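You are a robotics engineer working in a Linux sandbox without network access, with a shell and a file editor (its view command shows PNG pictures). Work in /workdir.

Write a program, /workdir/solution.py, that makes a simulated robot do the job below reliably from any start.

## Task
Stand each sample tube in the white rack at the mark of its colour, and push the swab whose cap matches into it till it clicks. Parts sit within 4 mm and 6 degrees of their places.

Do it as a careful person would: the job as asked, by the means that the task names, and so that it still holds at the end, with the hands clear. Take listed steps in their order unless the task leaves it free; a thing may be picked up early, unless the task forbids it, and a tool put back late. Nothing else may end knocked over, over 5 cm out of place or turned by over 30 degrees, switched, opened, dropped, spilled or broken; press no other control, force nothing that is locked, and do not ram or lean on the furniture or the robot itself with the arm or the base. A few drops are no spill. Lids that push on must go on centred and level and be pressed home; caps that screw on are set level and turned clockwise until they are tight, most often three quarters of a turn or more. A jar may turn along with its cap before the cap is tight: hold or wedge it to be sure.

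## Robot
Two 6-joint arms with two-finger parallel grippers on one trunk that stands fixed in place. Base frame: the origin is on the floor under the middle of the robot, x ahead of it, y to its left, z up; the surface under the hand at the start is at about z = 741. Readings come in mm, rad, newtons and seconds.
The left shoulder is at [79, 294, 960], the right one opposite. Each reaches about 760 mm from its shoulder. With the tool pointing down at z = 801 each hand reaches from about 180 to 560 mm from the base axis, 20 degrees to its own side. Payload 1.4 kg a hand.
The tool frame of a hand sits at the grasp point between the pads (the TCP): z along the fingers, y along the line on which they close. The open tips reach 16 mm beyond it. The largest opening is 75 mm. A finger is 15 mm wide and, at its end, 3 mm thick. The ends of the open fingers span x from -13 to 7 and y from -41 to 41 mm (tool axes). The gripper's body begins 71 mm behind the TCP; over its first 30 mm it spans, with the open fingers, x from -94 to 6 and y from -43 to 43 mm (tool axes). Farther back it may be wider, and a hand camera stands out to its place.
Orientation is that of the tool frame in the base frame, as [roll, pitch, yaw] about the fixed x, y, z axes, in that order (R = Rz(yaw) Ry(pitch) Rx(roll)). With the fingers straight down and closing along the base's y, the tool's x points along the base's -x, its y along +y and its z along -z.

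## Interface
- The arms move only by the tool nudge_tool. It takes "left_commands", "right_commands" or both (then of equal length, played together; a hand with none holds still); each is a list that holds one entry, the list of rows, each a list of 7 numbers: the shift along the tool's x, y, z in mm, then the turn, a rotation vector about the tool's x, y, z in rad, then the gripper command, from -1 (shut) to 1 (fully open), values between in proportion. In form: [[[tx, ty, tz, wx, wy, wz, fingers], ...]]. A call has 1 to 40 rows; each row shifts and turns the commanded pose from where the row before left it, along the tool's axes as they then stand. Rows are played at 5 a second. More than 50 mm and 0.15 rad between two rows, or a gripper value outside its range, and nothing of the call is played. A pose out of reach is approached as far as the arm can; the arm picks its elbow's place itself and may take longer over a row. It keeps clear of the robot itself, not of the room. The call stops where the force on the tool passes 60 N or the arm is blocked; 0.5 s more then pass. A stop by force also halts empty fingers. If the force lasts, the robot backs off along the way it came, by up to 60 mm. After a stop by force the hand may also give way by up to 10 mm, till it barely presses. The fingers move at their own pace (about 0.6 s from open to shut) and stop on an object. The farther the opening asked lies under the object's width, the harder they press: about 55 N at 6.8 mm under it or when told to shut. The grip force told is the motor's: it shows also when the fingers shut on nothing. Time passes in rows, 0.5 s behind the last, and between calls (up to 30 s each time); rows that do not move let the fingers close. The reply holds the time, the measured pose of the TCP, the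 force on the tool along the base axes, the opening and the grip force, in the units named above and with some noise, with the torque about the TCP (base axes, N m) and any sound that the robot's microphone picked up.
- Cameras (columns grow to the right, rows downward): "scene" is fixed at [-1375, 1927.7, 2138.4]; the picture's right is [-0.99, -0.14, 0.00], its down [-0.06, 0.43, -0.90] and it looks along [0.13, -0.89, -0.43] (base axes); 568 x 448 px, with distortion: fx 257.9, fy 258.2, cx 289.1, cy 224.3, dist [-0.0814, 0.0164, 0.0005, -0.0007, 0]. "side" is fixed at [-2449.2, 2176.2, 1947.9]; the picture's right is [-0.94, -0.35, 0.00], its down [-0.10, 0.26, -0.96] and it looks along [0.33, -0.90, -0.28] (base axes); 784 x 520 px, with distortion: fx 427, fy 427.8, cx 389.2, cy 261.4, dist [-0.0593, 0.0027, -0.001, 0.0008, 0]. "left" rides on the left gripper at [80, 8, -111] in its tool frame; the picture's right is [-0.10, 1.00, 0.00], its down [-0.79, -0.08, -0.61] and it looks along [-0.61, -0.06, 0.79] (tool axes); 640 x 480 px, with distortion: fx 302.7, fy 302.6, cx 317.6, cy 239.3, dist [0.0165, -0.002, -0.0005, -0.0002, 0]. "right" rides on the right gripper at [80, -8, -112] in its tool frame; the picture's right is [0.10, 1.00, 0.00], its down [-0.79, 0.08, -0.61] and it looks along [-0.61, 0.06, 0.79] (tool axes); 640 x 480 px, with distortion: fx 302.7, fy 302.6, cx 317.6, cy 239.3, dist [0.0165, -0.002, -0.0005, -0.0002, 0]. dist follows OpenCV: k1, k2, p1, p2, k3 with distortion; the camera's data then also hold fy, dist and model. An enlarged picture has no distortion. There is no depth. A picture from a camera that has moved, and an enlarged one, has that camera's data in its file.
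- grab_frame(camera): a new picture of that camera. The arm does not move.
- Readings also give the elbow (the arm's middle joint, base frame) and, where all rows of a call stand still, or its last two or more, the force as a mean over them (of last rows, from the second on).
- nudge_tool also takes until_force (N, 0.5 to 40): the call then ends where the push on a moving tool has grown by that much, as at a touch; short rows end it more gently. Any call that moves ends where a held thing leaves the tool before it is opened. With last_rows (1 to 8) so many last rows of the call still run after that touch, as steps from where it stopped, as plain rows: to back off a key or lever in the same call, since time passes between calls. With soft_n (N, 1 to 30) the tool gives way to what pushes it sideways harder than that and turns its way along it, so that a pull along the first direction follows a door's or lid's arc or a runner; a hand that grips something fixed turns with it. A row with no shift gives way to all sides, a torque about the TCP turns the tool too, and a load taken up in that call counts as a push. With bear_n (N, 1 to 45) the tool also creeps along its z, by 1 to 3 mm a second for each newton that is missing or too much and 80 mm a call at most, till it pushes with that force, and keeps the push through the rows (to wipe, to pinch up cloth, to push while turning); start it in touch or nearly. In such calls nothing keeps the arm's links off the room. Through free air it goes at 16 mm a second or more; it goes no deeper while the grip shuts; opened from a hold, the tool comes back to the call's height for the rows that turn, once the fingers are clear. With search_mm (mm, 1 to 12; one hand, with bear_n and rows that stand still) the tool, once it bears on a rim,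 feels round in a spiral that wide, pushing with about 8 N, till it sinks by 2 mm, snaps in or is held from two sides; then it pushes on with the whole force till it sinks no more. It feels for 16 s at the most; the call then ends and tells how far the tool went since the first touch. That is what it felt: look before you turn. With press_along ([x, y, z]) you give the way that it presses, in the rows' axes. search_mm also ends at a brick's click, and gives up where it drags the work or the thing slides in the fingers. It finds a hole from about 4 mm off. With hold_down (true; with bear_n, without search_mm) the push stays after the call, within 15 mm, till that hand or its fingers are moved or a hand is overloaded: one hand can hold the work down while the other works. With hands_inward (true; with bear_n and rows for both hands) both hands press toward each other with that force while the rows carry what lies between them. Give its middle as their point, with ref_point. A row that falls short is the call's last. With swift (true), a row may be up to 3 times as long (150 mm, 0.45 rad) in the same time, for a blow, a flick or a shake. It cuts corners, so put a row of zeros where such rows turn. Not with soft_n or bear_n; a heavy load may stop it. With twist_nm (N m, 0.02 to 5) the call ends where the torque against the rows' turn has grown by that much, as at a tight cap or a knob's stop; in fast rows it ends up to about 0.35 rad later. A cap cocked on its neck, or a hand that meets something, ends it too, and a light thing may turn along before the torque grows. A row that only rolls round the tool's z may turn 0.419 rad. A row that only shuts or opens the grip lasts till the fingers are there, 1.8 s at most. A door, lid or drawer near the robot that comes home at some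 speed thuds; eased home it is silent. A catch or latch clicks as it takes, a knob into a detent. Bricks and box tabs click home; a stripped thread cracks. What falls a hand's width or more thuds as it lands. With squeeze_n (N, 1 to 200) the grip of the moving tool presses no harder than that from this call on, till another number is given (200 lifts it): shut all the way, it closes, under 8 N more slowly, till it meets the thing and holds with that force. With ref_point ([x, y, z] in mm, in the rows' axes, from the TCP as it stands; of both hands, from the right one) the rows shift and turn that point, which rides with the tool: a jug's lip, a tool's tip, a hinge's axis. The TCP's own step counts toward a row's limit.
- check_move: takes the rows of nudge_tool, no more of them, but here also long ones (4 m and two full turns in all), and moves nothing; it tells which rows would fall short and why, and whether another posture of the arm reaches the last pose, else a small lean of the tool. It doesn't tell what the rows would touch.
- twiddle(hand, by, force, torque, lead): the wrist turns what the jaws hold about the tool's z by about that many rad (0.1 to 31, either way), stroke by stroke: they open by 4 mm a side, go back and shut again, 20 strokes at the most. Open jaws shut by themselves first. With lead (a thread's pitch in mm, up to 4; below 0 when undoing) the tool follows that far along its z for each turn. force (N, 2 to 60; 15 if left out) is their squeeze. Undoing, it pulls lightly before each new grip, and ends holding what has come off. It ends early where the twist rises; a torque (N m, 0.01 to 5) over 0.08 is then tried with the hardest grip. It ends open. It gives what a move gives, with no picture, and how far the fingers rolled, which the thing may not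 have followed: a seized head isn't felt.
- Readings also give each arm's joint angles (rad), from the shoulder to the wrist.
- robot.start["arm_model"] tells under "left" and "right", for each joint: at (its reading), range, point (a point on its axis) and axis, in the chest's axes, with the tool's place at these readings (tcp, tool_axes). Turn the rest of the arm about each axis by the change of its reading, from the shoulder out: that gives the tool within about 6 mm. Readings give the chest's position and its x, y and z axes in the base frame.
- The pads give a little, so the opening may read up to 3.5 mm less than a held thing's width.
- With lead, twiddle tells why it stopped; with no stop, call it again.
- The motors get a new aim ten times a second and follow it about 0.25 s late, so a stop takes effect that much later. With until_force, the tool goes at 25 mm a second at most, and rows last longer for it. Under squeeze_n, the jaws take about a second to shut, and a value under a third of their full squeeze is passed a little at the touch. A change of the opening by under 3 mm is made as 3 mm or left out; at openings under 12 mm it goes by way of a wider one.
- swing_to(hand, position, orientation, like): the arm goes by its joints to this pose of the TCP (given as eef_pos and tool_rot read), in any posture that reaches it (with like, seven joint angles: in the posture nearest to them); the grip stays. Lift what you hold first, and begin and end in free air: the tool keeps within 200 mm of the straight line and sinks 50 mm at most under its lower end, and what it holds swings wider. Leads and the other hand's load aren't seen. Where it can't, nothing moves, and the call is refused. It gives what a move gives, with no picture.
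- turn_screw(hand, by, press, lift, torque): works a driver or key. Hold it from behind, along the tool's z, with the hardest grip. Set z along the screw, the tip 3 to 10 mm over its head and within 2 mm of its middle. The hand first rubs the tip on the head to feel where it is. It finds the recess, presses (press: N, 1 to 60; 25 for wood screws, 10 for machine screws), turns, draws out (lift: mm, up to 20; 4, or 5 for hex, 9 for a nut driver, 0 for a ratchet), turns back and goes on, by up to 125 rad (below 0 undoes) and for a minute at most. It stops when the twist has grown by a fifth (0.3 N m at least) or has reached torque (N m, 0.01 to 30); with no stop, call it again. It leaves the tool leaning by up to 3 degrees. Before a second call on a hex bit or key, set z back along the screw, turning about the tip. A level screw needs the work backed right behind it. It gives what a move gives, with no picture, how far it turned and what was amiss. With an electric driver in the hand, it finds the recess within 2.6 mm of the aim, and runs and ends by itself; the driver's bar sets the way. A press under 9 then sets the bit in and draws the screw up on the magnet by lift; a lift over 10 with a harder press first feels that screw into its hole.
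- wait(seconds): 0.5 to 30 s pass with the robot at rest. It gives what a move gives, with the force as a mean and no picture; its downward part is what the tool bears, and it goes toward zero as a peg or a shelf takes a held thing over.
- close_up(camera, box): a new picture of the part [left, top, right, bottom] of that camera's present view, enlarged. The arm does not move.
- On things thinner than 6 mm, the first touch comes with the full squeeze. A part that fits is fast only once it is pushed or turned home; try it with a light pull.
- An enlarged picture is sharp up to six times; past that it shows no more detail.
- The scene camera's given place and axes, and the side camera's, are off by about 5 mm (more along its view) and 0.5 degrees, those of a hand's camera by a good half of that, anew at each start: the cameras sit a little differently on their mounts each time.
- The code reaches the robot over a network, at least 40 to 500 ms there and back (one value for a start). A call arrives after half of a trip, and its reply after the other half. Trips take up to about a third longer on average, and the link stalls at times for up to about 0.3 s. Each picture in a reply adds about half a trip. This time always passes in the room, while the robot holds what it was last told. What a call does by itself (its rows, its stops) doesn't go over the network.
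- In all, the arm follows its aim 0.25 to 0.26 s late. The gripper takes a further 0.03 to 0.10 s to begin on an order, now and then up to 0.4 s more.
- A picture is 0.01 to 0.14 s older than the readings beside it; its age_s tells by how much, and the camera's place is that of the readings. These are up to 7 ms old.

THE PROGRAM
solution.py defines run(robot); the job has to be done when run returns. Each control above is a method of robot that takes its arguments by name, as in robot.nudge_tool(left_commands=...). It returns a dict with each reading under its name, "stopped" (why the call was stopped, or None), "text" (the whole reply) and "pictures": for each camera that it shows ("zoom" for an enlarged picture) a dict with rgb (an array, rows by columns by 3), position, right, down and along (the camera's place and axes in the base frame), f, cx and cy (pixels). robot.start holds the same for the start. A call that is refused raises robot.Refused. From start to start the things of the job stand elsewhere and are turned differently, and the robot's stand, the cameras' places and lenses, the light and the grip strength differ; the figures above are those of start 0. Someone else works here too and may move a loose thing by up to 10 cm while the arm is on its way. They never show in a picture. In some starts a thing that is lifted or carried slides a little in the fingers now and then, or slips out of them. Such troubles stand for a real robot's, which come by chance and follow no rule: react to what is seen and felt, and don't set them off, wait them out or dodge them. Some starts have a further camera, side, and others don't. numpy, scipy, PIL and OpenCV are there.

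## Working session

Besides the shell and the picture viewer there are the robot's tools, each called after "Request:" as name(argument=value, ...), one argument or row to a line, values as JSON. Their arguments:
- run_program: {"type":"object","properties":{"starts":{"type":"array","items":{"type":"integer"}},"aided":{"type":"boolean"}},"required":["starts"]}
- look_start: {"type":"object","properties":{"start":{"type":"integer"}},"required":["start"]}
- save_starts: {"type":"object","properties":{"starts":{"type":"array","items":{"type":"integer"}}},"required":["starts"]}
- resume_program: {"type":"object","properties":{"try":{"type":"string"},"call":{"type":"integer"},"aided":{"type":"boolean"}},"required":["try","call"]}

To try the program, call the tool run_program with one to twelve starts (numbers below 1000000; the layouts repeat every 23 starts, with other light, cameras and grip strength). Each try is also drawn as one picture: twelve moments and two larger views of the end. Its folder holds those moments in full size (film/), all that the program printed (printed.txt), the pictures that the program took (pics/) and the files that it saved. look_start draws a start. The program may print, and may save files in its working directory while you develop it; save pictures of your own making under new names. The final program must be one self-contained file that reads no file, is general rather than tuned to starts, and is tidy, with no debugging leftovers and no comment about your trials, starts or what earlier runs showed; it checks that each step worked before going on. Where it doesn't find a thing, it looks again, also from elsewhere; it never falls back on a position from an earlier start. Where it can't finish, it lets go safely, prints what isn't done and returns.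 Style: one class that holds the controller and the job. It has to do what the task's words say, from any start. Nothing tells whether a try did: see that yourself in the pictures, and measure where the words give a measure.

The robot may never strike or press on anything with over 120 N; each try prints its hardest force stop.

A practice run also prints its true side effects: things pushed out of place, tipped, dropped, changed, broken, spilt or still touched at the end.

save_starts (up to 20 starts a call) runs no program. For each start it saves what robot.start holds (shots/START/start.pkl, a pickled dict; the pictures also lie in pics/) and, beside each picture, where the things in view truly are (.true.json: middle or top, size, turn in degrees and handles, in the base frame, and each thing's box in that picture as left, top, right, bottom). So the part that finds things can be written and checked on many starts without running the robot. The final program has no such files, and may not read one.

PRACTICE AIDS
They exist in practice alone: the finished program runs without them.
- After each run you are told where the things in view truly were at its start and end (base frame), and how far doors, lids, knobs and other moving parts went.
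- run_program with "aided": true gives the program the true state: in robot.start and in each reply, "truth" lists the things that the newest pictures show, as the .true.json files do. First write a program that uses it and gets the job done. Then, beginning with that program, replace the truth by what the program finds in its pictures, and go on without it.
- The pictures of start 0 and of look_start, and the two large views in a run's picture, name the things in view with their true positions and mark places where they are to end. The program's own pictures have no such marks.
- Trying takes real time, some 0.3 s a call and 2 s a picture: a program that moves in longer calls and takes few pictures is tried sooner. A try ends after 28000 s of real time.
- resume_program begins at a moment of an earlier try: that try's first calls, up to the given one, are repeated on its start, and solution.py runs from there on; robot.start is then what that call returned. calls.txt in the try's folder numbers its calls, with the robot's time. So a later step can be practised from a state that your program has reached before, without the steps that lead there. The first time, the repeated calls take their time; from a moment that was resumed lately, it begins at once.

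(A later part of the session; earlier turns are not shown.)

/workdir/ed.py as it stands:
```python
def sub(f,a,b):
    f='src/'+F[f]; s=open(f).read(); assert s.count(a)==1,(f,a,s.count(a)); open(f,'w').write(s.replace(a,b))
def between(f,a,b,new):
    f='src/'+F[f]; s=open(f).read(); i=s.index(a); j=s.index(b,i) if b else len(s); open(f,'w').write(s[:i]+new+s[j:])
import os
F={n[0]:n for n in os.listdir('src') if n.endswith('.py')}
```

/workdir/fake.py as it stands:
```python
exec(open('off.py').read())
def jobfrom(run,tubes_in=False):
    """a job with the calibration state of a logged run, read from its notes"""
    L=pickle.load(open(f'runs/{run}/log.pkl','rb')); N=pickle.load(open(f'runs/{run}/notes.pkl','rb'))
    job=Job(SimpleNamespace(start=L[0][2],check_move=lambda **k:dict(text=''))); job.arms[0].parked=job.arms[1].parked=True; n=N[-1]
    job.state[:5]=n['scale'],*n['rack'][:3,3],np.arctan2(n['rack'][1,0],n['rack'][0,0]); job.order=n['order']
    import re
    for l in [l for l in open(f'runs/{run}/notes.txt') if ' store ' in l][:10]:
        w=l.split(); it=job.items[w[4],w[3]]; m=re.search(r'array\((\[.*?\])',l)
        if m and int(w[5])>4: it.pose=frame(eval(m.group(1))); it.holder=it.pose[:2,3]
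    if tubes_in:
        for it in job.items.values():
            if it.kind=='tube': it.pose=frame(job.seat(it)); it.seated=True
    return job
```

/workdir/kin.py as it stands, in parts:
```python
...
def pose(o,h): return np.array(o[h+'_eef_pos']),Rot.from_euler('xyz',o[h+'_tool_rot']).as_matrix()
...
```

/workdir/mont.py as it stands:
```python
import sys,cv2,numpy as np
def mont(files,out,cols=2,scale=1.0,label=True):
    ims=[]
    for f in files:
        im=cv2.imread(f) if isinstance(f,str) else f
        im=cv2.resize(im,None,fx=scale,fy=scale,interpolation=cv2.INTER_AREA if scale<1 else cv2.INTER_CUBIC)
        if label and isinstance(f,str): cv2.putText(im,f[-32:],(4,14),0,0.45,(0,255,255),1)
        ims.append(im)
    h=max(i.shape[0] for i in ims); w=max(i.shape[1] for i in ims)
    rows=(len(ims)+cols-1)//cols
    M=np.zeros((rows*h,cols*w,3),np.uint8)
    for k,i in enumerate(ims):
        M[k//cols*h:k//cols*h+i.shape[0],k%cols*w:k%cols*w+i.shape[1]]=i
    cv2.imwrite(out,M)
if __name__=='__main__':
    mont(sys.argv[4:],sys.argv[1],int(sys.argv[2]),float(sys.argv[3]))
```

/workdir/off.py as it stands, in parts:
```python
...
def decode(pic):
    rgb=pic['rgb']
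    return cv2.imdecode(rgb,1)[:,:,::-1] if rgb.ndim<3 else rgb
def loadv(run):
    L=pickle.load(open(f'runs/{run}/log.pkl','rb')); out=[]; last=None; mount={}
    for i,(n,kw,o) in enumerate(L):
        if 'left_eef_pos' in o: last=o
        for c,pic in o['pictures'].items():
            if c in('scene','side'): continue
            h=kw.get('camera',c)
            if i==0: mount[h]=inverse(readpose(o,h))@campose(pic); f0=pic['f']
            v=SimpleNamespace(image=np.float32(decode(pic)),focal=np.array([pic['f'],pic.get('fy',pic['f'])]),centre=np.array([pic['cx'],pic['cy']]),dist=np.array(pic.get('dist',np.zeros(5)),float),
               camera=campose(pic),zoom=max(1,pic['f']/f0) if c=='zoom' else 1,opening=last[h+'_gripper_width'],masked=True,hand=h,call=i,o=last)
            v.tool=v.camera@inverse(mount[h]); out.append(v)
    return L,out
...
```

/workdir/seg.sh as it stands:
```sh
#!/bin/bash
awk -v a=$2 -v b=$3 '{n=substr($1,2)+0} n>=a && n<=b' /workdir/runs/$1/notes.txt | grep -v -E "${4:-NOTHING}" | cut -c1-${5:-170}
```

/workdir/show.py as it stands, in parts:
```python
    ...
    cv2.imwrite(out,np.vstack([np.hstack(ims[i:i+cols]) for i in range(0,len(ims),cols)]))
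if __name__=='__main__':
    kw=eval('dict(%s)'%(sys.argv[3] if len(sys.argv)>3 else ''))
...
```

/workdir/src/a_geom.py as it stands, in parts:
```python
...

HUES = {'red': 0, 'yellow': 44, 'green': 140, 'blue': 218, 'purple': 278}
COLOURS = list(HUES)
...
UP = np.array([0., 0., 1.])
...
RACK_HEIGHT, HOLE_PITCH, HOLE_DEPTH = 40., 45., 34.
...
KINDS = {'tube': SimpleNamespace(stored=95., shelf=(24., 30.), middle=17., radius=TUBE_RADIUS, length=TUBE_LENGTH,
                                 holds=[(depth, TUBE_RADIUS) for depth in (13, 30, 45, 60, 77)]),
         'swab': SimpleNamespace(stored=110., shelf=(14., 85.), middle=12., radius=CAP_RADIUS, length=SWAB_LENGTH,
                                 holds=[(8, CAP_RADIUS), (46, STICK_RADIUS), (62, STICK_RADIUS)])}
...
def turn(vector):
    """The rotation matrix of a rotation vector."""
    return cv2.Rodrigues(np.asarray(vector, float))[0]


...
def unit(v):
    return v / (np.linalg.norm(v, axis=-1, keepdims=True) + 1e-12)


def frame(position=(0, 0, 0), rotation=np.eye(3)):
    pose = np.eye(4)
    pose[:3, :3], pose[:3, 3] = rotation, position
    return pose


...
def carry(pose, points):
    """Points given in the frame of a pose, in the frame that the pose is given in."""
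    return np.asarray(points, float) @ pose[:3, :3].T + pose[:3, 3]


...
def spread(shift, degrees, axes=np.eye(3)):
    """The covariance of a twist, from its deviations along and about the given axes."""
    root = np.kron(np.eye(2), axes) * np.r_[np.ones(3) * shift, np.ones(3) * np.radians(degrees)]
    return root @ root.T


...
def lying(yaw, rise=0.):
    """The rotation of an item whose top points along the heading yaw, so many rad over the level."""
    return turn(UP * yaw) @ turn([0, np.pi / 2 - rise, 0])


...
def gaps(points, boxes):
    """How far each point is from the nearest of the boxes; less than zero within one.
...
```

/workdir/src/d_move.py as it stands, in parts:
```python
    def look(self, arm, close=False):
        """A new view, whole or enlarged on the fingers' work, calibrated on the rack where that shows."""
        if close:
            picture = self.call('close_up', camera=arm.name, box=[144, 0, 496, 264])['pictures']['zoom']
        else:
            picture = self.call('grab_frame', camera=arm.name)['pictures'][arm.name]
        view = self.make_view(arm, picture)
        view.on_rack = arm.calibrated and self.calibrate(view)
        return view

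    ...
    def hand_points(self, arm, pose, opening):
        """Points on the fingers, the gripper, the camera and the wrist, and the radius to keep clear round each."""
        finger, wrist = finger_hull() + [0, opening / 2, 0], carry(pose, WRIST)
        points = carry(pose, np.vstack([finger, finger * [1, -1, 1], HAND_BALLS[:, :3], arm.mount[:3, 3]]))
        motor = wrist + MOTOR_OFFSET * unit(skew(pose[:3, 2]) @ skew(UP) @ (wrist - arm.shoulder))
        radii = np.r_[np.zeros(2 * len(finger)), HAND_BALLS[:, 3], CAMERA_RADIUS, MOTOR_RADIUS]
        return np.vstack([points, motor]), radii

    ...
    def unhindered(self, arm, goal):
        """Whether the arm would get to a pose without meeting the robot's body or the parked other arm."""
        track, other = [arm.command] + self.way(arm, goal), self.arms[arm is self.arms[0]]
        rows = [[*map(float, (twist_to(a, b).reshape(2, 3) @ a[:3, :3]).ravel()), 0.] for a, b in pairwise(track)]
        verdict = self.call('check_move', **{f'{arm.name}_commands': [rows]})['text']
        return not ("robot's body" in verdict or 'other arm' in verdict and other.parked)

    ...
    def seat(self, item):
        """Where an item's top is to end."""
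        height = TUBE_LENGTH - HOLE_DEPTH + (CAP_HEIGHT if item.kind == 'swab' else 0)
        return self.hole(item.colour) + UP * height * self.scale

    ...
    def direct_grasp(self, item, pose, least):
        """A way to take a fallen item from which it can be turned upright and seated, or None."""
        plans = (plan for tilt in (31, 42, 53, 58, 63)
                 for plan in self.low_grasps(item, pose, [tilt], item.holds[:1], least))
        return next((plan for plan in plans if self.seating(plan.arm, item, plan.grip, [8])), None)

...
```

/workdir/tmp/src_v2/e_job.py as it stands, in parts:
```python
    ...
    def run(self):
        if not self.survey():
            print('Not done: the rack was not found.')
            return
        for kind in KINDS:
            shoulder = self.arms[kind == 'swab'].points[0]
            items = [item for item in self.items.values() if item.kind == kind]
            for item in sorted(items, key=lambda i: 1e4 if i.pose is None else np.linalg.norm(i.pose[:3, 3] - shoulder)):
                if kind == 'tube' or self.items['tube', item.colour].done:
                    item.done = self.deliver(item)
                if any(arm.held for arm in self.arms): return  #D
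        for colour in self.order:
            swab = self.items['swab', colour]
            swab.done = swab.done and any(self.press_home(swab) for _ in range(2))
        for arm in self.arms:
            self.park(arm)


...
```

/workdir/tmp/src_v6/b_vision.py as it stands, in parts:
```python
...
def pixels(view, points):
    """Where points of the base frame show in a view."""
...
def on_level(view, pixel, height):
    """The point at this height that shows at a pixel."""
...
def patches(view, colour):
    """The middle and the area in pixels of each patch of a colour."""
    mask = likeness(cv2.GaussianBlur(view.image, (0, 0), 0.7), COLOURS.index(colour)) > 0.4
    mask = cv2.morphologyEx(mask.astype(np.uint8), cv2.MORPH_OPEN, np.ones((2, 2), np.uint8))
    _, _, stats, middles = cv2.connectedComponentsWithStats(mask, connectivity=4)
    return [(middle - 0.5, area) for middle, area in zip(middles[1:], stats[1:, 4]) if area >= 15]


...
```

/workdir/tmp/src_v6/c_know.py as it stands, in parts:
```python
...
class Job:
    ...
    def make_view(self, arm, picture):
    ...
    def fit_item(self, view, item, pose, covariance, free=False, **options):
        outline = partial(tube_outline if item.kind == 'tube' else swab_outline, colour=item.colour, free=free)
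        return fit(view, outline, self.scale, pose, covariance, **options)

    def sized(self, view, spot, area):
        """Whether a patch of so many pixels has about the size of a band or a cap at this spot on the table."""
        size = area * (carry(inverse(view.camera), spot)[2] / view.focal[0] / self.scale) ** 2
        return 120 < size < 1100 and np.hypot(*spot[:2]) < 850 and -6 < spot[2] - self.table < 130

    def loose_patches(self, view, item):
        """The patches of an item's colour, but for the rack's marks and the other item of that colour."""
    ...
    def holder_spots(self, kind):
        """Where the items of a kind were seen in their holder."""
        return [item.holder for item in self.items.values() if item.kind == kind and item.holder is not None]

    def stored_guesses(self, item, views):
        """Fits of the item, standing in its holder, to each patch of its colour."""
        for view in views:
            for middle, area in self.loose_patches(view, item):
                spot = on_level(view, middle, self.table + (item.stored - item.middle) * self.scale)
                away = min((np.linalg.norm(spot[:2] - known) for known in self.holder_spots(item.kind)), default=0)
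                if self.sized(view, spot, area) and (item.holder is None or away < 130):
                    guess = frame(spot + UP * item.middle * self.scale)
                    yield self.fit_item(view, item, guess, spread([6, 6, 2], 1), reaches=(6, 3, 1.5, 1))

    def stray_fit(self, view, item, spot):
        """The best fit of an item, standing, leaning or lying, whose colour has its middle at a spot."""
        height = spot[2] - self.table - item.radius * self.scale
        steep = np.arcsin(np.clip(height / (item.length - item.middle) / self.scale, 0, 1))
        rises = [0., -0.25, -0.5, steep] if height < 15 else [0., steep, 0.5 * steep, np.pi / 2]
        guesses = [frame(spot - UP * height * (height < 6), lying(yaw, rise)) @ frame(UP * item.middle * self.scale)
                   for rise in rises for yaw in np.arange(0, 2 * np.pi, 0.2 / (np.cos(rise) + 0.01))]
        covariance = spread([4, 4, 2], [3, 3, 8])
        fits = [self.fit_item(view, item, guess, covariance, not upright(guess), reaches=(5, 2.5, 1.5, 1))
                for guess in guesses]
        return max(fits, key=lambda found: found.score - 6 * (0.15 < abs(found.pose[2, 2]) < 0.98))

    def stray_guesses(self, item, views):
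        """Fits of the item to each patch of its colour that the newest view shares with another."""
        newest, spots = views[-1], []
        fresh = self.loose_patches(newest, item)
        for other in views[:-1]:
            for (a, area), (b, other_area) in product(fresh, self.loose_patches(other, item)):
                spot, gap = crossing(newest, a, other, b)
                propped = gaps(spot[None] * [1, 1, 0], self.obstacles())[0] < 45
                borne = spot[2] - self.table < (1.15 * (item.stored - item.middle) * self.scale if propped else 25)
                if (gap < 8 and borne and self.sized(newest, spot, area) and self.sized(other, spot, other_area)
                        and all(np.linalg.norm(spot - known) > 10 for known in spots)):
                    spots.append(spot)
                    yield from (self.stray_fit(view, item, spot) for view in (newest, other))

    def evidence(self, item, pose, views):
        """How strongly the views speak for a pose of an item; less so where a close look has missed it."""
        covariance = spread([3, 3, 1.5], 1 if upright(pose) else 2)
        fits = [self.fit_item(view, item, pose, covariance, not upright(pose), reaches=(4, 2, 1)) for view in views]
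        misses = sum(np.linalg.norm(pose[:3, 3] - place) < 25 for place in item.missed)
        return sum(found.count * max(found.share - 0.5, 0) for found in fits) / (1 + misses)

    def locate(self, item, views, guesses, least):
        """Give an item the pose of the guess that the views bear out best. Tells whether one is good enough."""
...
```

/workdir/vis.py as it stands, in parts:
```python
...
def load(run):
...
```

```bash
cd /workdir && cat > t64.py <<'E'
exec(open('off.py').read())
from collections import Counter
import re
def jobat(L,i):
    J=Job.__new__(Job); vars(J).update(pickle.loads(L[i][2]['job']))
    J.reply=[o for n,k,o in L[:i+1] if 'left_eef_pos' in o][-1]; return J
if __name__=='__main__':
    data=[]
    for r in sorted(glob.glob('runs/031_*')+glob.glob('runs/023_*')):
        L=pickle.load(open(r+'/log.pkl','rb')); C=Counter()
        for i,(n,kw,o) in enumerate(L):
            if n=='check_move':
                h=list(kw)[0].split('_')[0]; st=pickle.loads(o['job']); arm=st['arms'][h=='right']; T=arm.command.copy()
                for row in list(kw.values())[0][0]: T=T@frame(row[:3],turn(row[3:6]))
                t=o['text']; v='body' if "robot's body" in t else 'other' if 'other arm' in t else 'ok'
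                C[h,v]+=1; data.append((r,i,h,v,T,t,len(list(kw.values())[0][0])))
        print(r,dict(C))
    pickle.dump(data,open('tmp/checks.pkl','wb'))
    seen=set()
    for r,i,h,v,T,t,n in data:
        if '41' in r[-2:] and 365<i<620 and v!='ok':
            k=re.sub(r'[\d\.]+','',t)
            if k not in seen: seen.add(k); print(i,h,n,T[:3,3],T[:3,2],t[:420].replace('\n',' '))
E
python t64.py; ./seg.sh 031_start41 365 621 "store|settle" | head
```

```text
runs/023_start116 {('left', 'ok'): 110, ('left', 'other'): 2, ('right', 'ok'): 36, ('left', 'body'): 34, ('right', 'body'): 3, ('right', 'other'): 3}
runs/023_start117 {('left', 'ok'): 91, ('left', 'other'): 1, ('right', 'ok'): 86, ('right', 'other'): 1}
runs/023_start120 {('left', 'ok'): 61, ('left', 'other'): 3, ('right', 'ok'): 55, ('right', 'other'): 1, ('left', 'body'): 1}
runs/023_start121 {('left', 'ok'): 145, ('left', 'other'): 1, ('right', 'ok'): 79, ('right', 'other'): 2}
runs/023_start125 {('left', 'ok'): 150, ('left', 'other'): 2, ('right', 'ok'): 64, ('left', 'body'): 107, ('right', 'body'): 41, ('right', 'other'): 3}
runs/031_start35 {('left', 'ok'): 72, ('left', 'other'): 1, ('right', 'ok'): 62}
runs/031_start36 {('left', 'ok'): 276, ('left', 'other'): 4, ('right', 'ok'): 63, ('right', 'other'): 4}
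runs/031_start37 {('left', 'ok'): 62, ('left', 'other'): 4, ('right', 'other'): 4, ('right', 'ok'): 56}
runs/031_start38 {('left', 'ok'): 468, ('left', 'other'): 2, ('left', 'body'): 137, ('right', 'ok'): 159, ('right', 'other'): 4}
runs/031_start40 {('left', 'ok'): 23, ('left', 'other'): 4, ('right', 'ok'): 53, ('left', 'body'): 111, ('right', 'body'): 151, ('right', 'other'): 2}
runs/031_start41 {('left', 'ok'): 595, ('left', 'other'): 1, ('right', 'ok'): 353, ('right', 'other'): 1, ('left', 'body'): 846, ('right', 'body'): 282}
379 left 3 [233.6  -15.3  786.78] [ 0.46  0.35 -0.81] left hand would fall short: row 3 (row 3: the arm would meet the robot's body; short by 85.0 mm and 0.0 rad; no clear posture reaches the last pose from here)
406 left 3 [250.4   21.86 789.  ] [ 0.27  0.46 -0.85] left hand would fall short: row 3 (row 3: the arm would meet the robot's body; short by 67.0 mm and 0.0 rad; no clear posture reaches the last pose from here; it does with the tool turned by [0.035, 0.454, 0.262] rad about the base axes)
410 left 3 [254.87  24.11 792.61] [ 0.21  0.42 -0.88] left hand would fall short: row 3 (row 3: the arm would meet the robot's body; short by 56.0 mm and 0.0 rad; no clear posture reaches the last pose from here; it does with the tool turned by [-0.332, 0.384, 0.105] rad about the base axes)
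415 right 3 [244.94  83.45 786.76] [ 0.47 -0.38 -0.79] right hand would fall short: row 3 (row 3: the arm would meet the robot's body; short by 96.0 mm and 0.0 rad; no clear posture reaches the last pose from here; it does with the tool turned by [0.175, 0.471, -0.122] rad about the base axes)
419 right 3 [251.3   43.8  789.99] [ 0.36 -0.41 -0.84] right hand would fall short: row 3 (row 3: the arm would meet the robot's body; short by 63.0 mm and 0.0 rad; another posture of the arm reaches the last pose)
464 right 3 [239.6   76.18 785.98] [ 0.52 -0.31 -0.8 ] right hand would fall short: row 3 (row 3: the arm would meet the robot's body; short by 88.0 mm and 0.0 rad; no clear posture reaches the last pose from here)
[365 707s] DROP red swab [348.9  69.4 952.8] 9 18
[365 707s] TROUBLE finish red swab True
[365 707s] LOST red swab 0.0
[620 735s] TROUBLE no plan red swab
```

```bash
cd /workdir && cat > t65.py <<'E'
exec(open('fake.py').read())
import re
D=pickle.load(open('tmp/checks.pkl','rb')); job=jobfrom('027_start18')
X=[];Y=[]
for r,i,h,v,T,t,n in D:
    if v=='other' or (v=='body' and f"row {n}: the arm would meet the robot's body" not in t): continue
    P,R=job.hand_points(job.arms[h=='right'],T,37); X.append((P,R)); Y.append(v=='body')
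Y=np.array(Y); P=np.array([x[0] for x in X]); R=X[0][1]; print(len(Y),Y.sum(),sum(d[3]=='body' for d in D))
res=[]
for x0,z0,z1 in product(range(120,230,5),range(760,900,20),range(880,980,10)):
    dx=np.maximum(P[:,:,0]-x0,0); dz=np.maximum(np.maximum(z0-P[:,:,2],P[:,:,2]-z1),0)
    g=(np.hypot(dx,dz)-R).min(1); res.append((((g<=0)!=Y).sum(),x0,z0,z1))
print(sorted(res)[:6])
E
python t65.py
```

```text
4712 1593 1713
[(np.int64(189), 155, 760, 880), (np.int64(189), 155, 780, 880), (np.int64(189), 155, 800, 880), (np.int64(189), 155, 820, 880), (np.int64(191), 145, 760, 910), (np.int64(191), 145, 760, 920)]
```

```bash
cd /workdir && cat > lay.py <<'E'
exec(open('fake.py').read())
HAND={16:((501,98),(508,-90),784,(377,214),(552,186),(388,-222),(561,-182)),
19:((488,98),(480,-76),788,(335,270),(496,248),(420,-152),(549,-252)),
20:((518,37),(503,-129),780,(401,236),(529,147),(413,-285),(561,-335)),
21:((529,181),(543,12),795,(444,226),(573,317),(439,-188),(558,-86)),
22:((458,150),(441,-41),788,(344,293),(519,256),(355,-197),(533,-190))}
RUNS={}
for d in sorted(glob.glob('runs/015_*')+glob.glob('runs/020_*')+glob.glob('runs/024_*')+glob.glob('runs/031_*')): RUNS[int(d.split('start')[1])%23]=d[5:]
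def body_free(self,arm,goal):
    P,R=self.hand_points(arm,goal,37)
    return (np.hypot(np.maximum(P[:,0]-160,0),np.maximum(P[:,2]-885,0))-R).min()>0
Job.unhindered=body_free
def layout(n,tubes_in=True):
    job=jobfrom(RUNS.get(n,RUNS[18]))
    if n not in RUNS:
        a,b,z,t0,t1,s0,s1=map(np.array,HAND[n]); sc=np.linalg.norm(a-b)/180
        job.state[:5]=sc,*(a+b)/2,z-11*sc,np.arctan2(*(a-b)[::-1])-np.pi/2
        for kind,(p,q) in (('tube',(t0,t1)),('swab',(s0,s1))):
            for k,c in enumerate(COLOURS):
                it=job.items[kind,c]; it.pose=frame([*(p+(q-p)*k/4),job.table+it.stored*sc]); it.holder=it.pose[:2,3]
    for it in job.items.values():
        if it.kind=='tube' and tubes_in: it.pose=frame(job.seat(it)); it.seated=True
    return job
E
cat > t66.py <<'E'
exec(open('lay.py').read())
res={}
for n in range(int(sys.argv[1]),23,2):
    for kind in KINDS:
        job=layout(n,kind=='swab'); it=job.items[kind,'yellow']
        if kind=='tube':
            for c in ('red','purple'): job.items['tube',c].pose=frame(job.seat(job.items['tube',c]))
        obstacles, along = job.obstacles(it), np.outer(np.linspace(0, -it.length, 5), UP); ok=[]
        for yaw,x,y in product((-145,-125,-105,-90,-75,-60,60,75,90,105,125,145,180),(-95,-115),(-135,-90,-45,0,45,90,135)):
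            middle = job.rack @ frame([x, y, (it.radius - RACK_HEIGHT) * job.scale])
            poses = [middle @ frame(rotation=lying(np.radians(yaw + off))) @ frame(UP * 35) for off in (0, -6, 6)]
            if gaps(carry(poses[0], along), obstacles).min() > 18 and all(job.direct_grasp(it, p, 8) for p in poses[1:]): ok.append((yaw,x,y))
        res[n,kind]=ok; print(n,kind,job.state[1:3].round(),round(job.facing),len(ok),flush=True)
        pickle.dump(res,open(f'tmp/handy{sys.argv[1]}.pkl','wb'))
E
export OMP_NUM_THREADS=1 OPENBLAS_NUM_THREADS=1; (python t66.py 0 > tmp/h0.txt 2>&1 & python t66.py 1 > tmp/h1.txt 2>&1; wait); cat tmp/h0.txt tmp/h1.txt | sort -n | paste - -
```

```text
Still running in the background as job /tmp/bash_jobs.1000/8859746a09cd (pid 7069).
```

```bash
cd /workdir && ./seg.sh 031_start38 296 400 "settle" 150 | head -40; grep grab runs/031_start38/calls.txt | awk '$1>296 && $1<345 {printf "%s,", $1}' > tmp/c.txt; python show.py 031_start38 "[$(cat tmp/c.txt)]" "cols=4,k=0.65"
```

```text
[296 450s] DROP purple tube [411.4 -12.9 937.3] 7 16
[298 456s] TROUBLE finish purple tube True
[298 456s] LOST purple tube 0.0
[306 471s] store purple tube 3 (array([406.59, 197.33, 835.43]), array([0.  , 0.01, 1.  ])) 1
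[309 475s] store purple tube 0 False 0
[312 480s] store purple tube 0 False 0
[317 490s] store purple tube 0 False 0
[320 494s] store purple tube 0 False 0
[323 498s] store purple tube 0 False 0
[328 510s] store purple tube 1 (array([381.51, 202.12, 834.03]), array([0., 0., 1.])) 1
[331 514s] store purple tube 2 (array([378.86, 205.15, 833.8 ]), array([0., 0., 1.])) 1
[336 526s] store purple tube 0 False 0
[341 536s] store purple tube 10 (array([439.89, 227.61, 833.73]), array([0.01, 0.  , 1.  ])) 1
[341 536s] store red tube 60 (array([390.83, 301.35, 834.46]), array([ 0.01, -0.01,  1.  ])) 6
[341 536s] store green tube 40 (array([425.15, 283.53, 832.77]), array([-0.  , -0.01,  1.  ])) 5
[343 536s] PICK purple tube left 25 False -6 
[348 546s] sight purple tube 5 0.11 [0.2  1.65 0.48] [440.09 229.25 834.21] [ 0.08 -0.07]
[348 546s] TROUBLE not there purple tube
[354 555s] store purple tube 6 (array([408.4 , 109.71, 835.85]), array([0.02, 0.  , 1.  ])) 1
[357 559s] store purple tube 0 False 0
[360 564s] store purple tube 0 False 0
[363 569s] store purple tube 7 (array([440.18, 116.  , 834.39]), array([0.01, 0.01, 1.  ])) 1
[366 573s] store purple tube 0 False 0
[369 578s] store purple tube 0 False 0
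[374 589s] store purple tube 0 (array([381.43, 202.55, 834.21]), array([-0.,  0.,  1.])) 1
[377 594s] store purple tube 0 (array([379.06, 205.25, 834.12]), array([-0.,  0.,  1.])) 2
[382 605s] store purple tube 0 (array([392.06, 179.18, 834.53]), array([-0.  ,  0.01,  1.  ])) 1
[387 615s] store purple tube 1 (array([401.93, 204.93, 834.43]), array([-0.,  0.,  1.])) 1
[390 620s] store purple tube 1 (array([401.61, 202.66, 834.43]), array([-0.,  0.,  1.])) 1
[393 625s] store purple tube 0 False 0
[396 630s] store purple tube 3 (array([440.92, 229.26, 833.87]), array([0.02, 0.  , 1.  ])) 1
[398 630s] PICK red tube left 25 False -1 
```

View /workdir/tmp/s.png

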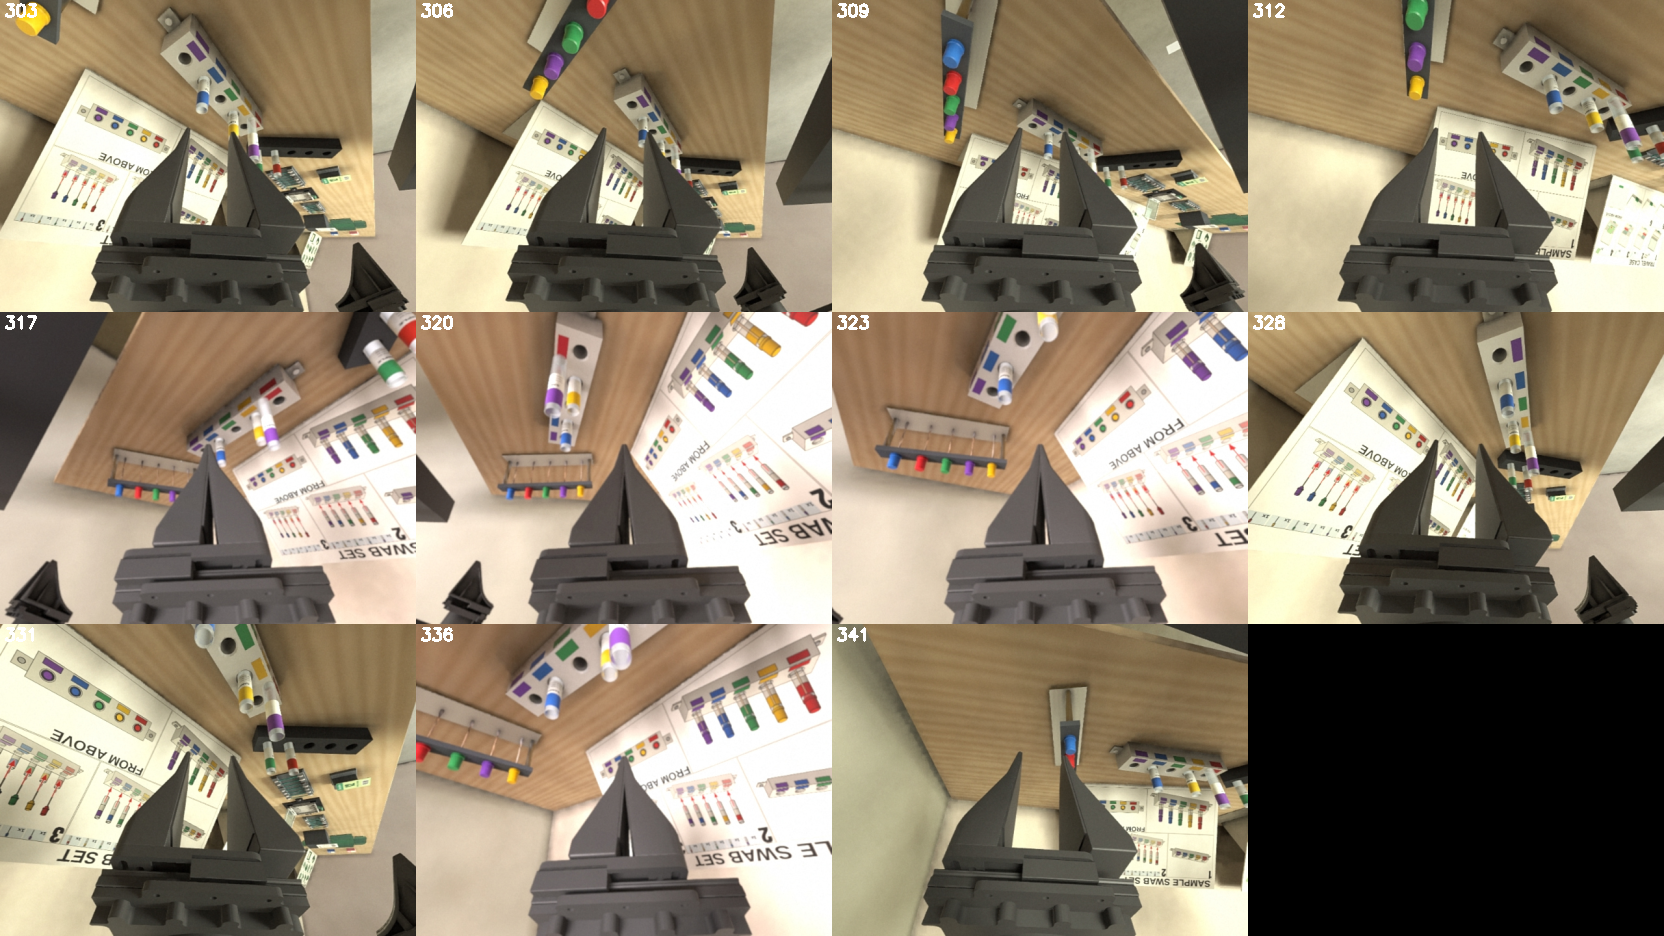

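```bash
cd /workdir && ./seg.sh 031_start40 533 600 "settle" 120 | grep -E "green" | head -18; grep -E "purple tube" runs/031_start36/notes.txt | sed -n '18,60p' | grep -v -E "grip|sight" | tail -8 | cut -c1-130; grep grab runs/031_start40/calls.txt | awk '$1>533 && $1<600 {printf "%s,", $1}' > tmp/c.txt; python show.py 031_start40 "[$(cat tmp/c.txt)][:12]" "cols=4,k=0.65,crop=(0,0,640,340)"
```

```text
[533 581s] DROP green tube [401.6 -42.3 934.9] 7 12
[534 585s] TROUBLE finish green tube True
[534 585s] LOST green tube 0.0
[542 602s] store green tube 0 False 0
[545 606s] store green tube 0 False 0
[548 611s] store green tube 0 False 0
[553 622s] store green tube 0 False 0
[556 627s] store green tube 0 False 0
[559 632s] store green tube 0 False 0
[564 645s] store green tube 0 False 0
[567 649s] store green tube 0 False 0
[572 662s] store green tube 0 False 0
[577 672s] store green tube 0 False 0
[580 677s] store green tube 0 False 0
[585 686s] store green tube 0 False 0
[588 691s] store green tube 0 False 0
[281 434s] store purple tube 14 (array([515.89, 196.05, 825.2 ]), array([ 0.01, -0.01,  1.  ])) 2
[286 434s] PICK purple tube left 25 False -7 
[289 439s] TROUBLE not there purple tube
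[1020 1395s] store purple tube 0 False 0
[1023 1399s] store purple tube 0 False 0
[1026 1403s] store purple tube 0 False 0
[1029 1407s] store purple tube 25 (array([355.31, 112.49, 737.71]), array([ 0.2 , -0.98,  0.02])) 2
[1033 1412s] PICK purple tube left 58 False 0 (58, 13, 0, 7, np.float64(20.8))
```

View /workdir/tmp/s.png

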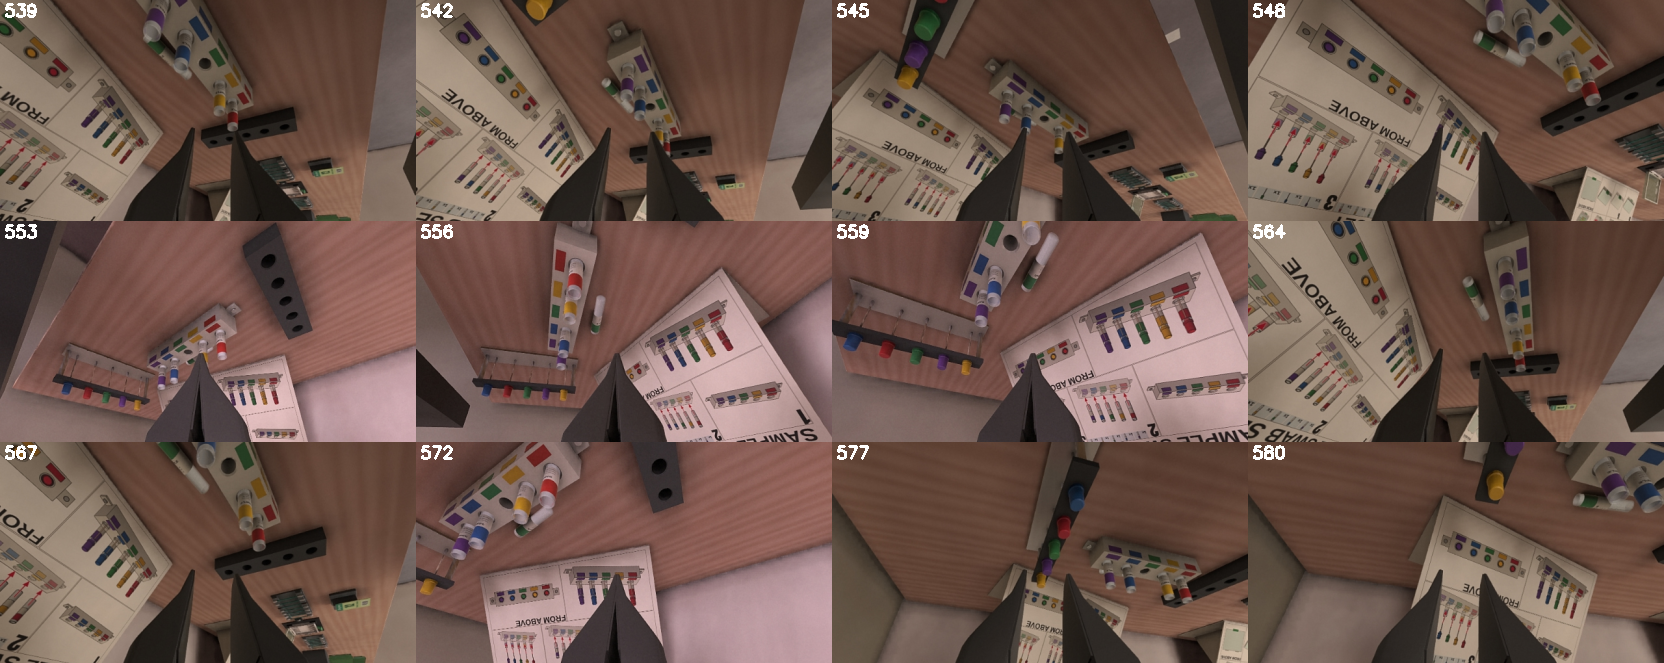

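```bash
cd /workdir && cat > t67.py <<'E'
exec(open('t64.py').read().split("if __name__")[0])
def viewat(L,i):
    J=jobat(L,i+1); J.reply=[o for n,k,o in L[:i+1] if 'left_eef_pos' in o][-1]
    n,kw,o=L[i]; pic=dict(list(o['pictures'].values())[0]); pic['rgb']=decode(pic)
    return J,J.make_view(J.arms[kw['camera']=='right'],pic)
hsv=lambda c: cv2.cvtColor(np.float32(c).reshape(1,1,3)/255,cv2.COLOR_RGB2HSV).ravel()
if __name__=='__main__':
    L=pickle.load(open('runs/031_start40/log.pkl','rb'))
    for i,(x,y) in ((548,(240,46)),(556,(180,101)),(559,(200,53)),(564,(224,71)),(580,(343,60))):
        J,v=viewat(L,i); x,y=int(x/.65),int(y/.65); c=np.median(v.image[y-3:y+4,x-3:x+4].reshape(-1,3),0)
        body=v.image[380:450,230:410].mean((0,1)); u=pixels(v,carry(J.rack,[[0,k*45+22.5,0] for k in range(-2,2)])).astype(int)
        u=u[(u>0).all(1)&(u[:,0]<640)]; w=np.median(v.image[u[:,1],u[:,0]],0)
        print(i,c,hsv(c),'body',body/body.mean(),'rack',w/w.mean(),hsv(c/body*body.mean()),[(m.round(),a) for m,a in patches(v,'green') if np.linalg.norm(m-[x,y])<15])
E
python t67.py; cat tmp/h0.txt tmp/h1.txt | sort -n | paste - -
```

```text
548 [37. 60. 33.] [111.11   0.45   0.24] body [1.13 0.99 0.88] rack [1.16 1.02 0.82] [129.92   0.46   0.24] []
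556 [120. 104.  96.] [20.    0.2   0.47] body [1.13 0.94 0.94] rack [1.31 0.99 0.7 ] [90.09  0.07  0.43] [(array([276., 166.]), np.int32(30))]
559 [95. 79. 75.] [12.    0.21  0.37] body [1.11 0.94 0.96] rack [1.12 0.93 0.95] [47.38  0.09  0.34] []
564 [39. 63. 36.] [113.33   0.43   0.25] body [1.17 1.   0.83] rack [1.14 0.95 0.91] [140.01   0.47   0.25] [(array([344., 110.]), np.int32(33))]
580 [36. 53. 31.] [106.36   0.42   0.21] body [1.11 0.99 0.9 ] rack [1.16 1.   0.84] [126.29   0.39   0.21] []
0 swab [431.  68.] -3 32	0 tube [431.  68.] -3 45
1 swab [432. -14.] -2 26	1 tube [432. -14.] -2 34
2 swab [487. -71.] -2 43	2 tube [487. -71.] -2 55
3 swab [522. -61.] 38 11	3 tube [522. -61.] 38 16
4 swab [493.  84.] 8 46	4 tube [493.  84.] 8 59
5 swab [464.  -8.] -2 18	5 tube [464.  -8.] -2 21
6 swab [496. -16.] 5 35	6 tube [496. -16.] 5 47
7 swab [470. -42.] -6 44	7 tube [470. -42.] -6 64
8 swab [534.  40.] 4 29	8 tube [534.  40.] 4 40
9 swab [417. 108.] 3 21	9 tube [417. 108.] 3 21
10 swab [437. 100.] 5 12	10 tube [437. 100.] 5 26
11 swab [424. -17.] 0 31	11 tube [424. -17.] 0 44
12 swab [480. -46.] -4 41	12 tube [480. -46.] -4 48
13 swab [506. 144.] 5 46	13 tube [506. 144.] 5 54
14 swab [460.  53.] 49 5	14 tube [460.  53.] 49 9
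15 swab [417.  72.] 4 40	15 tube [417.  72.] 4 43
16 swab [504.   4.] 2 30	16 tube [504.   4.] 2 44
17 swab [391. -23.] -1 18	17 tube [391. -23.] -1 22
18 swab [399.  41.] -4 9	18 tube [399.  41.] -4 11
```

```bash
cd /workdir && cat > t68.py <<'E'
exec(open('off.py').read())
out={}
for d in sorted(glob.glob('runs/0*/notes.pkl'),reverse=True):
    d=d[:-10]; s=int(d.split('start')[1])
    if s in out: continue
    try: L=pickle.load(open(d+'/log.pkl','rb')); N=pickle.load(open(d+'/notes.pkl','rb'))
    except Exception as e: continue
    if len(N)<50 or 'left' not in L[0][2]['pictures']: continue
    rec=dict(body={h:decode(L[0][2]['pictures'][h])[380:450,230:410].mean((0,1)) for h in('left','right')},body2={'left':[],'right':[]},cols=[])
    for n,kw,o in L[:40]:
        if n=='grab_frame': rec['body2'][kw['camera']].append(decode(o['pictures'][kw['camera']])[380:450,230:410].mean((0,1)))
    for nt in N[::2][:80]:
        n,kw,o=L[nt['call']]
        if n!='close_up': continue
        pic=o['pictures']['zoom']; im=decode(pic)
        v=SimpleNamespace(camera=nt['camera'],focal=np.array([pic['f'],pic.get('fy',pic['f'])]),centre=np.array([pic['cx'],pic['cy']]),dist=np.zeros(5))
        def at(depth):
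            p=carry(nt['pose'],-UP*depth*nt['scale']); e=v.camera[:3,3]-p; ax=nt['pose'][:3,2]; p=p+8*unit(e-ax*(e@ax))
            x,y=pixels(v,p).astype(int)
            return np.median(im[y-6:y+7,x-6:x+7].reshape(-1,3),0) if 8<x<im.shape[1]-8 and 8<y<im.shape[0]-8 else None
        c=at(17 if nt['kind']=='tube' else 14)
        if c is not None: rec['cols'].append((kw['camera'],nt['kind'],nt['colour'],c))
    out[s]=rec
pickle.dump(out,open('tmp/cols.pkl','wb')); print(len(out))
E
cat > t69.py <<'E'
exec(open('off.py').read())
D=pickle.load(open('tmp/cols.pkl','rb'))
hsv=lambda c: cv2.cvtColor(np.float32(c).reshape(-1,1,3)/255,cv2.COLOR_RGB2HSV).reshape(-1,3)
B=np.array([r['body'][h]/r['body'][h].mean() for r in D.values() for h in r['body']]); B2=np.array([np.mean(r['body2'][h],0)/np.mean(r['body2'][h]) for r in D.values() for h in r['body']])
print('body',B.mean(0),B.std(0),B.min(0),B.max(0),'later',B2.mean(0),(B2-B).std(0),abs(B2-B).max(0))
for mode in (0,1,2):
  print('mode',mode)
  for c in COLOURS:
    rows=[]
    for s,r in D.items():
        for h in ('left','right'):
            b=[np.ones(3),r['body'][h],np.mean(r['body2'][h],0)][mode]
            X=[x[3]/b*b.mean() for x in r['cols'] if x[0]==h and x[2]==c]
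            if len(X)>1: H=hsv(X); H[:,0]=(H[:,0]-HUES[c]+180)%360-180+HUES[c]; rows.append(np.median(H,0))
    rows=np.array(rows); print(' ',c,len(rows),'hue',np.percentile(rows[:,0],[0,2,50,98,100]).round(),round(rows[:,0].std(),1),'sat',np.percentile(rows[:,1],[0,2,50,100]))
E
timeout 560 python t68.py && python t69.py
```

```text
58
body [1.04 0.99 0.97] [0.05 0.02 0.05] [0.94 0.92 0.82] [1.19 1.04 1.1 ] later [1.04 0.99 0.97] [0.01 0.   0.01] [0.04 0.01 0.05]
mode 0
  red 103 hue [-8. -7.  3. 10. 11.] 3.9 sat [0.48 0.6  0.75 0.88]
  yellow 107 hue [-76.  38.  45.  54.  59.] 12.3 sat [0.36 0.54 0.81 0.99]
  green 107 hue [124. 128. 140. 148. 150.] 5.7 sat [0.35 0.4  0.53 0.64]
  blue 109 hue [211. 214. 219. 226. 226.] 3.0 sat [0.45 0.5  0.66 0.78]
  purple 106 hue [263. 264. 276. 292. 336.] 8.6 sat [0.41 0.42 0.54 0.62]
mode 1
  red 103 hue [-10.  -8.   2.  10.  11.] 4.4 sat [0.44 0.58 0.74 0.87]
  yellow 107 hue [-88.  40.  48.  60.  64.] 13.9 sat [0.43 0.54 0.8  0.99]
  green 107 hue [126. 133. 142. 151. 154.] 4.8 sat [0.34 0.39 0.54 0.64]
  blue 109 hue [209. 211. 219. 224. 226.] 3.1 sat [0.47 0.53 0.68 0.79]
  purple 106 hue [259. 260. 271. 286. 336.] 8.9 sat [0.39 0.42 0.54 0.65]
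mode 2
  red 103 hue [-10.  -8.   2.  10.  11.] 4.4 sat [0.45 0.58 0.74 0.87]
  yellow 107 hue [-90.  40.  48.  61.  66.] 14.1 sat [0.43 0.54 0.8  0.99]
  green 107 hue [128. 132. 142. 151. 155.] 4.6 sat [0.34 0.39 0.55 0.64]
  blue 109 hue [210. 211. 219. 224. 225.] 3.0 sat [0.48 0.55 0.68 0.79]
  purple 106 hue [257. 260. 271. 286. 336.] 8.8 sat [0.4  0.43 0.54 0.64]
```

```bash
cd /workdir && python - <<'E'
from ed import *
sub('a',"'green': 140","'green': 132")
sub('c','''                propped = gaps(spot[None] * [1, 1, 0], self.obstacles())[0] < 45
                borne = spot[2] - self.table < (1.15 * (item.stored - item.middle) * self.scale if propped else 25)
''','''                support = gaps(spot[None] * [1, 1, 0], self.obstacles())[0]       # to stand on or to lean against
                borne = spot[2] - self.table < self.scale * (125 if support < 6 else item.stored if support < 45 else 25)
''')
sub('c','-6 < spot[2] - self.table < 130','-6 < spot[2] - self.table < 140')
E
cat > t70.py <<'E'
exec(open('t67.py').read().split("\nif __name__")[0])
note=lambda *a,**k:None
def replay(run,first,kind,colour):
    L=pickle.load(open(f'runs/{run}/log.pkl','rb')); views=[]
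    for i in range(first,len(L)):
        if L[i][0]=='close_up' and views: break
        if L[i][0]!='grab_frame': continue
        J,v=viewat(L,i); it=J.items[kind,colour]; it.pose=None; views.append(v)
        for w in views: w.arm=J.arms[w.arm.name=='right']
        g=chain(J.stored_guesses(it, views[-2:]), J.stray_guesses(it, views))
        if len(views)>1 and J.locate(it,views,g,max(17-len(views),7)):
            print(run,it.name,i,len(views),it.pose[:3,3],it.pose[:3,2],round(J.evidence(it,it.pose,views)),'h',round((it.pose[2,3]-J.table)/J.scale),flush=True); return
    print(run,it.name,'not found',len(views),flush=True)
if __name__=='__main__':
    replay('031_start36',197,'tube','purple'); replay('031_start37',339,'tube','yellow'); replay('031_start38',296,'tube','purple'); replay('031_start40',533,'tube','green')
    replay('031_start35',83,'tube','blue'); replay('031_start37',44,'tube','green'); replay('031_start41',192,'tube','purple'); replay('031_start40',617,'swab','blue')
E
timeout 570 python t70.py; cat tmp/h0.txt tmp/h1.txt | sort -n | paste - - | tail -4
```

```text
031_start36 purple tube 208 3 [490.81 207.73 847.14] [0. 0. 1.] 29 h 121
031_start37 yellow tube 348 2 [304.83  55.17 857.21] [0. 0. 1.] 25 h 119
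031_start38 purple tube 312 4 [396.64 175.59 851.15] [0. 0. 1.] 16 h 113
031_start40 green tube 559 7 [445.25 -84.89 743.14] [ 0.07 -1.    0.  ] 37 h 11
031_start35 blue tube not found 14
031_start37 green tube not found 14
031_start41 purple tube not found 14
031_start40 blue swab not found 14
17 swab [391. -23.] -1 18	17 tube [391. -23.] -1 22
18 swab [399.  41.] -4 9	18 tube [399.  41.] -4 11
19 swab [484.  11.] -3 41	19 tube [484.  11.] -3 53
20 tube [510. -46.] -5 62	
```

```bash
cd /workdir && python - <<'E'
from ed import *
sub('c','''                support = gaps(spot[None] * [1, 1, 0], self.obstacles())[0]       # to stand on or to lean against
                borne = spot[2] - self.table < self.scale * (125 if support < 6 else item.stored if support < 45 else 25)
''','''                propped = gaps(spot[None] * [1, 1, 0], self.obstacles())[0] < 45
                borne = spot[2] - self.table < (1.15 * (item.stored - item.middle) * self.scale if propped else 25)
''')
between('c','    def stored_guesses','    def stray_fit','''    def standing_guesses(self, item, views):
        """Fits of the item to each patch of its colour: in its holder or, a dropped tube, on top of something."""
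        perches = (item.shelf[1], RACK_HEIGHT) if item.kind == 'tube' and item.holder is not None else ()
        for view in views:
            for (middle, area), level in product(self.loose_patches(view, item), (item.stored - item.length, *perches)):
                spot = on_level(view, middle, self.table + (level + item.length - item.middle) * self.scale)
                top = spot + UP * item.middle * self.scale
                if level in perches:
                    borne = abs(gaps(top[None] - UP * item.length * self.scale, self.obstacles(item))[0]) < 6
                else:
                    borne = item.holder is None or min(map(np.linalg.norm, self.holder_spots(item.kind) - top[:2])) < 130
                if borne and self.sized(view, spot, area):
                    yield self.fit_item(view, item, frame(top), spread([6, 6, 2], 1), reaches=(6, 3, 1.5, 1))

''')
E
sed -i 's/stored_guesses/standing_guesses/g' src/*.py t70.py; grep -n "standing_guesses" src/*.py | awk '{print length($0)}' | tr '\n' ' '; timeout 570 python t70.py; cat tmp/h0.txt tmp/h1.txt | sort -n | paste - - | tail -3
```

```text
62 121 117 124 031_start36 purple tube 208 3 [483.14 206.76 855.33] [0. 0. 1.] 29 h 130
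031_start37 yellow tube 348 2 [305.43  56.35 859.8 ] [0. 0. 1.] 23 h 122
031_start38 purple tube 312 4 [389.02 141.73 868.62] [0. 0. 1.] 21 h 131
031_start40 green tube 559 7 [445.25 -84.89 743.14] [ 0.07 -1.    0.  ] 37 h 11
031_start35 blue tube not found 14
031_start37 green tube not found 14
031_start41 purple tube not found 14
031_start40 blue swab not found 14
19 swab [484.  11.] -3 41	19 tube [484.  11.] -3 53
20 swab [510. -46.] -5 48	20 tube [510. -46.] -5 62
21 tube [536.  96.] 5 34	
```

```bash
cd /workdir && python - <<'E'
import pickle
from collections import Counter
R={**pickle.load(open('tmp/handy0.pkl','rb')),**pickle.load(open('tmp/handy1.pkl','rb'))}
for n in (3,5,10,14,17,18):
    print(n,' '.join(f'{a}/{x}/{y}' for a,x,y in R[n,'swab']))
for x in (-95,-115):
  print(x)
  for yaw in (-145,-125,-105,-90,-75,-60,60,75,90,105,125,145,180):
    print(yaw,[sum((yaw,x,y) in R[n,'swab'] for n in range(23)) for y in (-135,-90,-45,0,45,90,135)])
E
```

```text
3 -125/-95/90 -125/-115/90 90/-95/-45 90/-115/-45 105/-95/-45 105/-95/0 105/-115/-45 105/-115/0 125/-115/90 180/-95/135 180/-115/135
5 -145/-115/45 -145/-115/90 105/-95/-90 105/-95/-45 105/-115/-45 125/-95/-90 125/-95/-45 125/-95/0 125/-95/45 125/-115/-90 125/-115/-45 125/-115/0 125/-115/45 145/-115/-90 145/-115/-45 145/-115/0 145/-115/45 145/-115/90
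10 -145/-115/0 -125/-95/45 -125/-95/90 -125/-115/45 -125/-115/90 105/-95/-90 105/-115/-90 125/-95/-135 125/-95/-90 125/-95/-45 125/-115/-90 145/-95/-135
14 -125/-95/0 -125/-115/0 145/-115/-90 145/-115/-45 145/-115/0
17 -125/-95/90 -105/-95/90 -105/-115/90 -90/-95/90 -90/-115/90 -90/-115/135 90/-95/-90 90/-95/-45 90/-115/-90 90/-115/-45 105/-95/-90 105/-95/-45 105/-95/0 105/-115/-90 105/-115/-45 105/-115/0 125/-95/-90 125/-95/-45
18 -125/-95/45 -105/-95/45 90/-115/-135 105/-95/-135 105/-95/-90 105/-115/-135 105/-115/-90 125/-95/-135 125/-95/-90
-95
-145 [0, 0, 0, 0, 0, 6, 6]
-125 [2, 2, 7, 13, 18, 19, 7]
-105 [0, 0, 1, 4, 7, 16, 6]
-90 [0, 0, 1, 0, 4, 5, 5]
-75 [0, 0, 0, 0, 0, 0, 0]
-60 [0, 0, 0, 0, 0, 0, 0]
60 [0, 0, 0, 0, 0, 0, 0]
75 [0, 0, 0, 0, 4, 0, 0]
90 [2, 5, 6, 4, 3, 0, 0]
105 [8, 11, 10, 6, 0, 0, 0]
125 [9, 18, 18, 12, 7, 2, 0]
145 [9, 7, 0, 0, 0, 0, 0]
180 [0, 0, 0, 0, 0, 0, 1]
-115
-145 [4, 7, 11, 13, 13, 12, 8]
-125 [1, 3, 6, 13, 15, 18, 7]
-105 [2, 0, 1, 7, 7, 16, 9]
-90 [1, 0, 0, 2, 5, 9, 10]
-75 [0, 0, 3, 0, 0, 0, 0]
-60 [0, 0, 0, 0, 0, 0, 0]
60 [0, 0, 0, 0, 0, 1, 0]
75 [0, 0, 0, 0, 10, 0, 0]
90 [10, 7, 8, 4, 4, 1, 1]
105 [9, 13, 11, 6, 0, 0, 0]
125 [10, 14, 15, 11, 6, 3, 0]
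145 [8, 12, 13, 13, 10, 10, 3]
180 [0, 0, 0, 0, 0, 0, 1]
```

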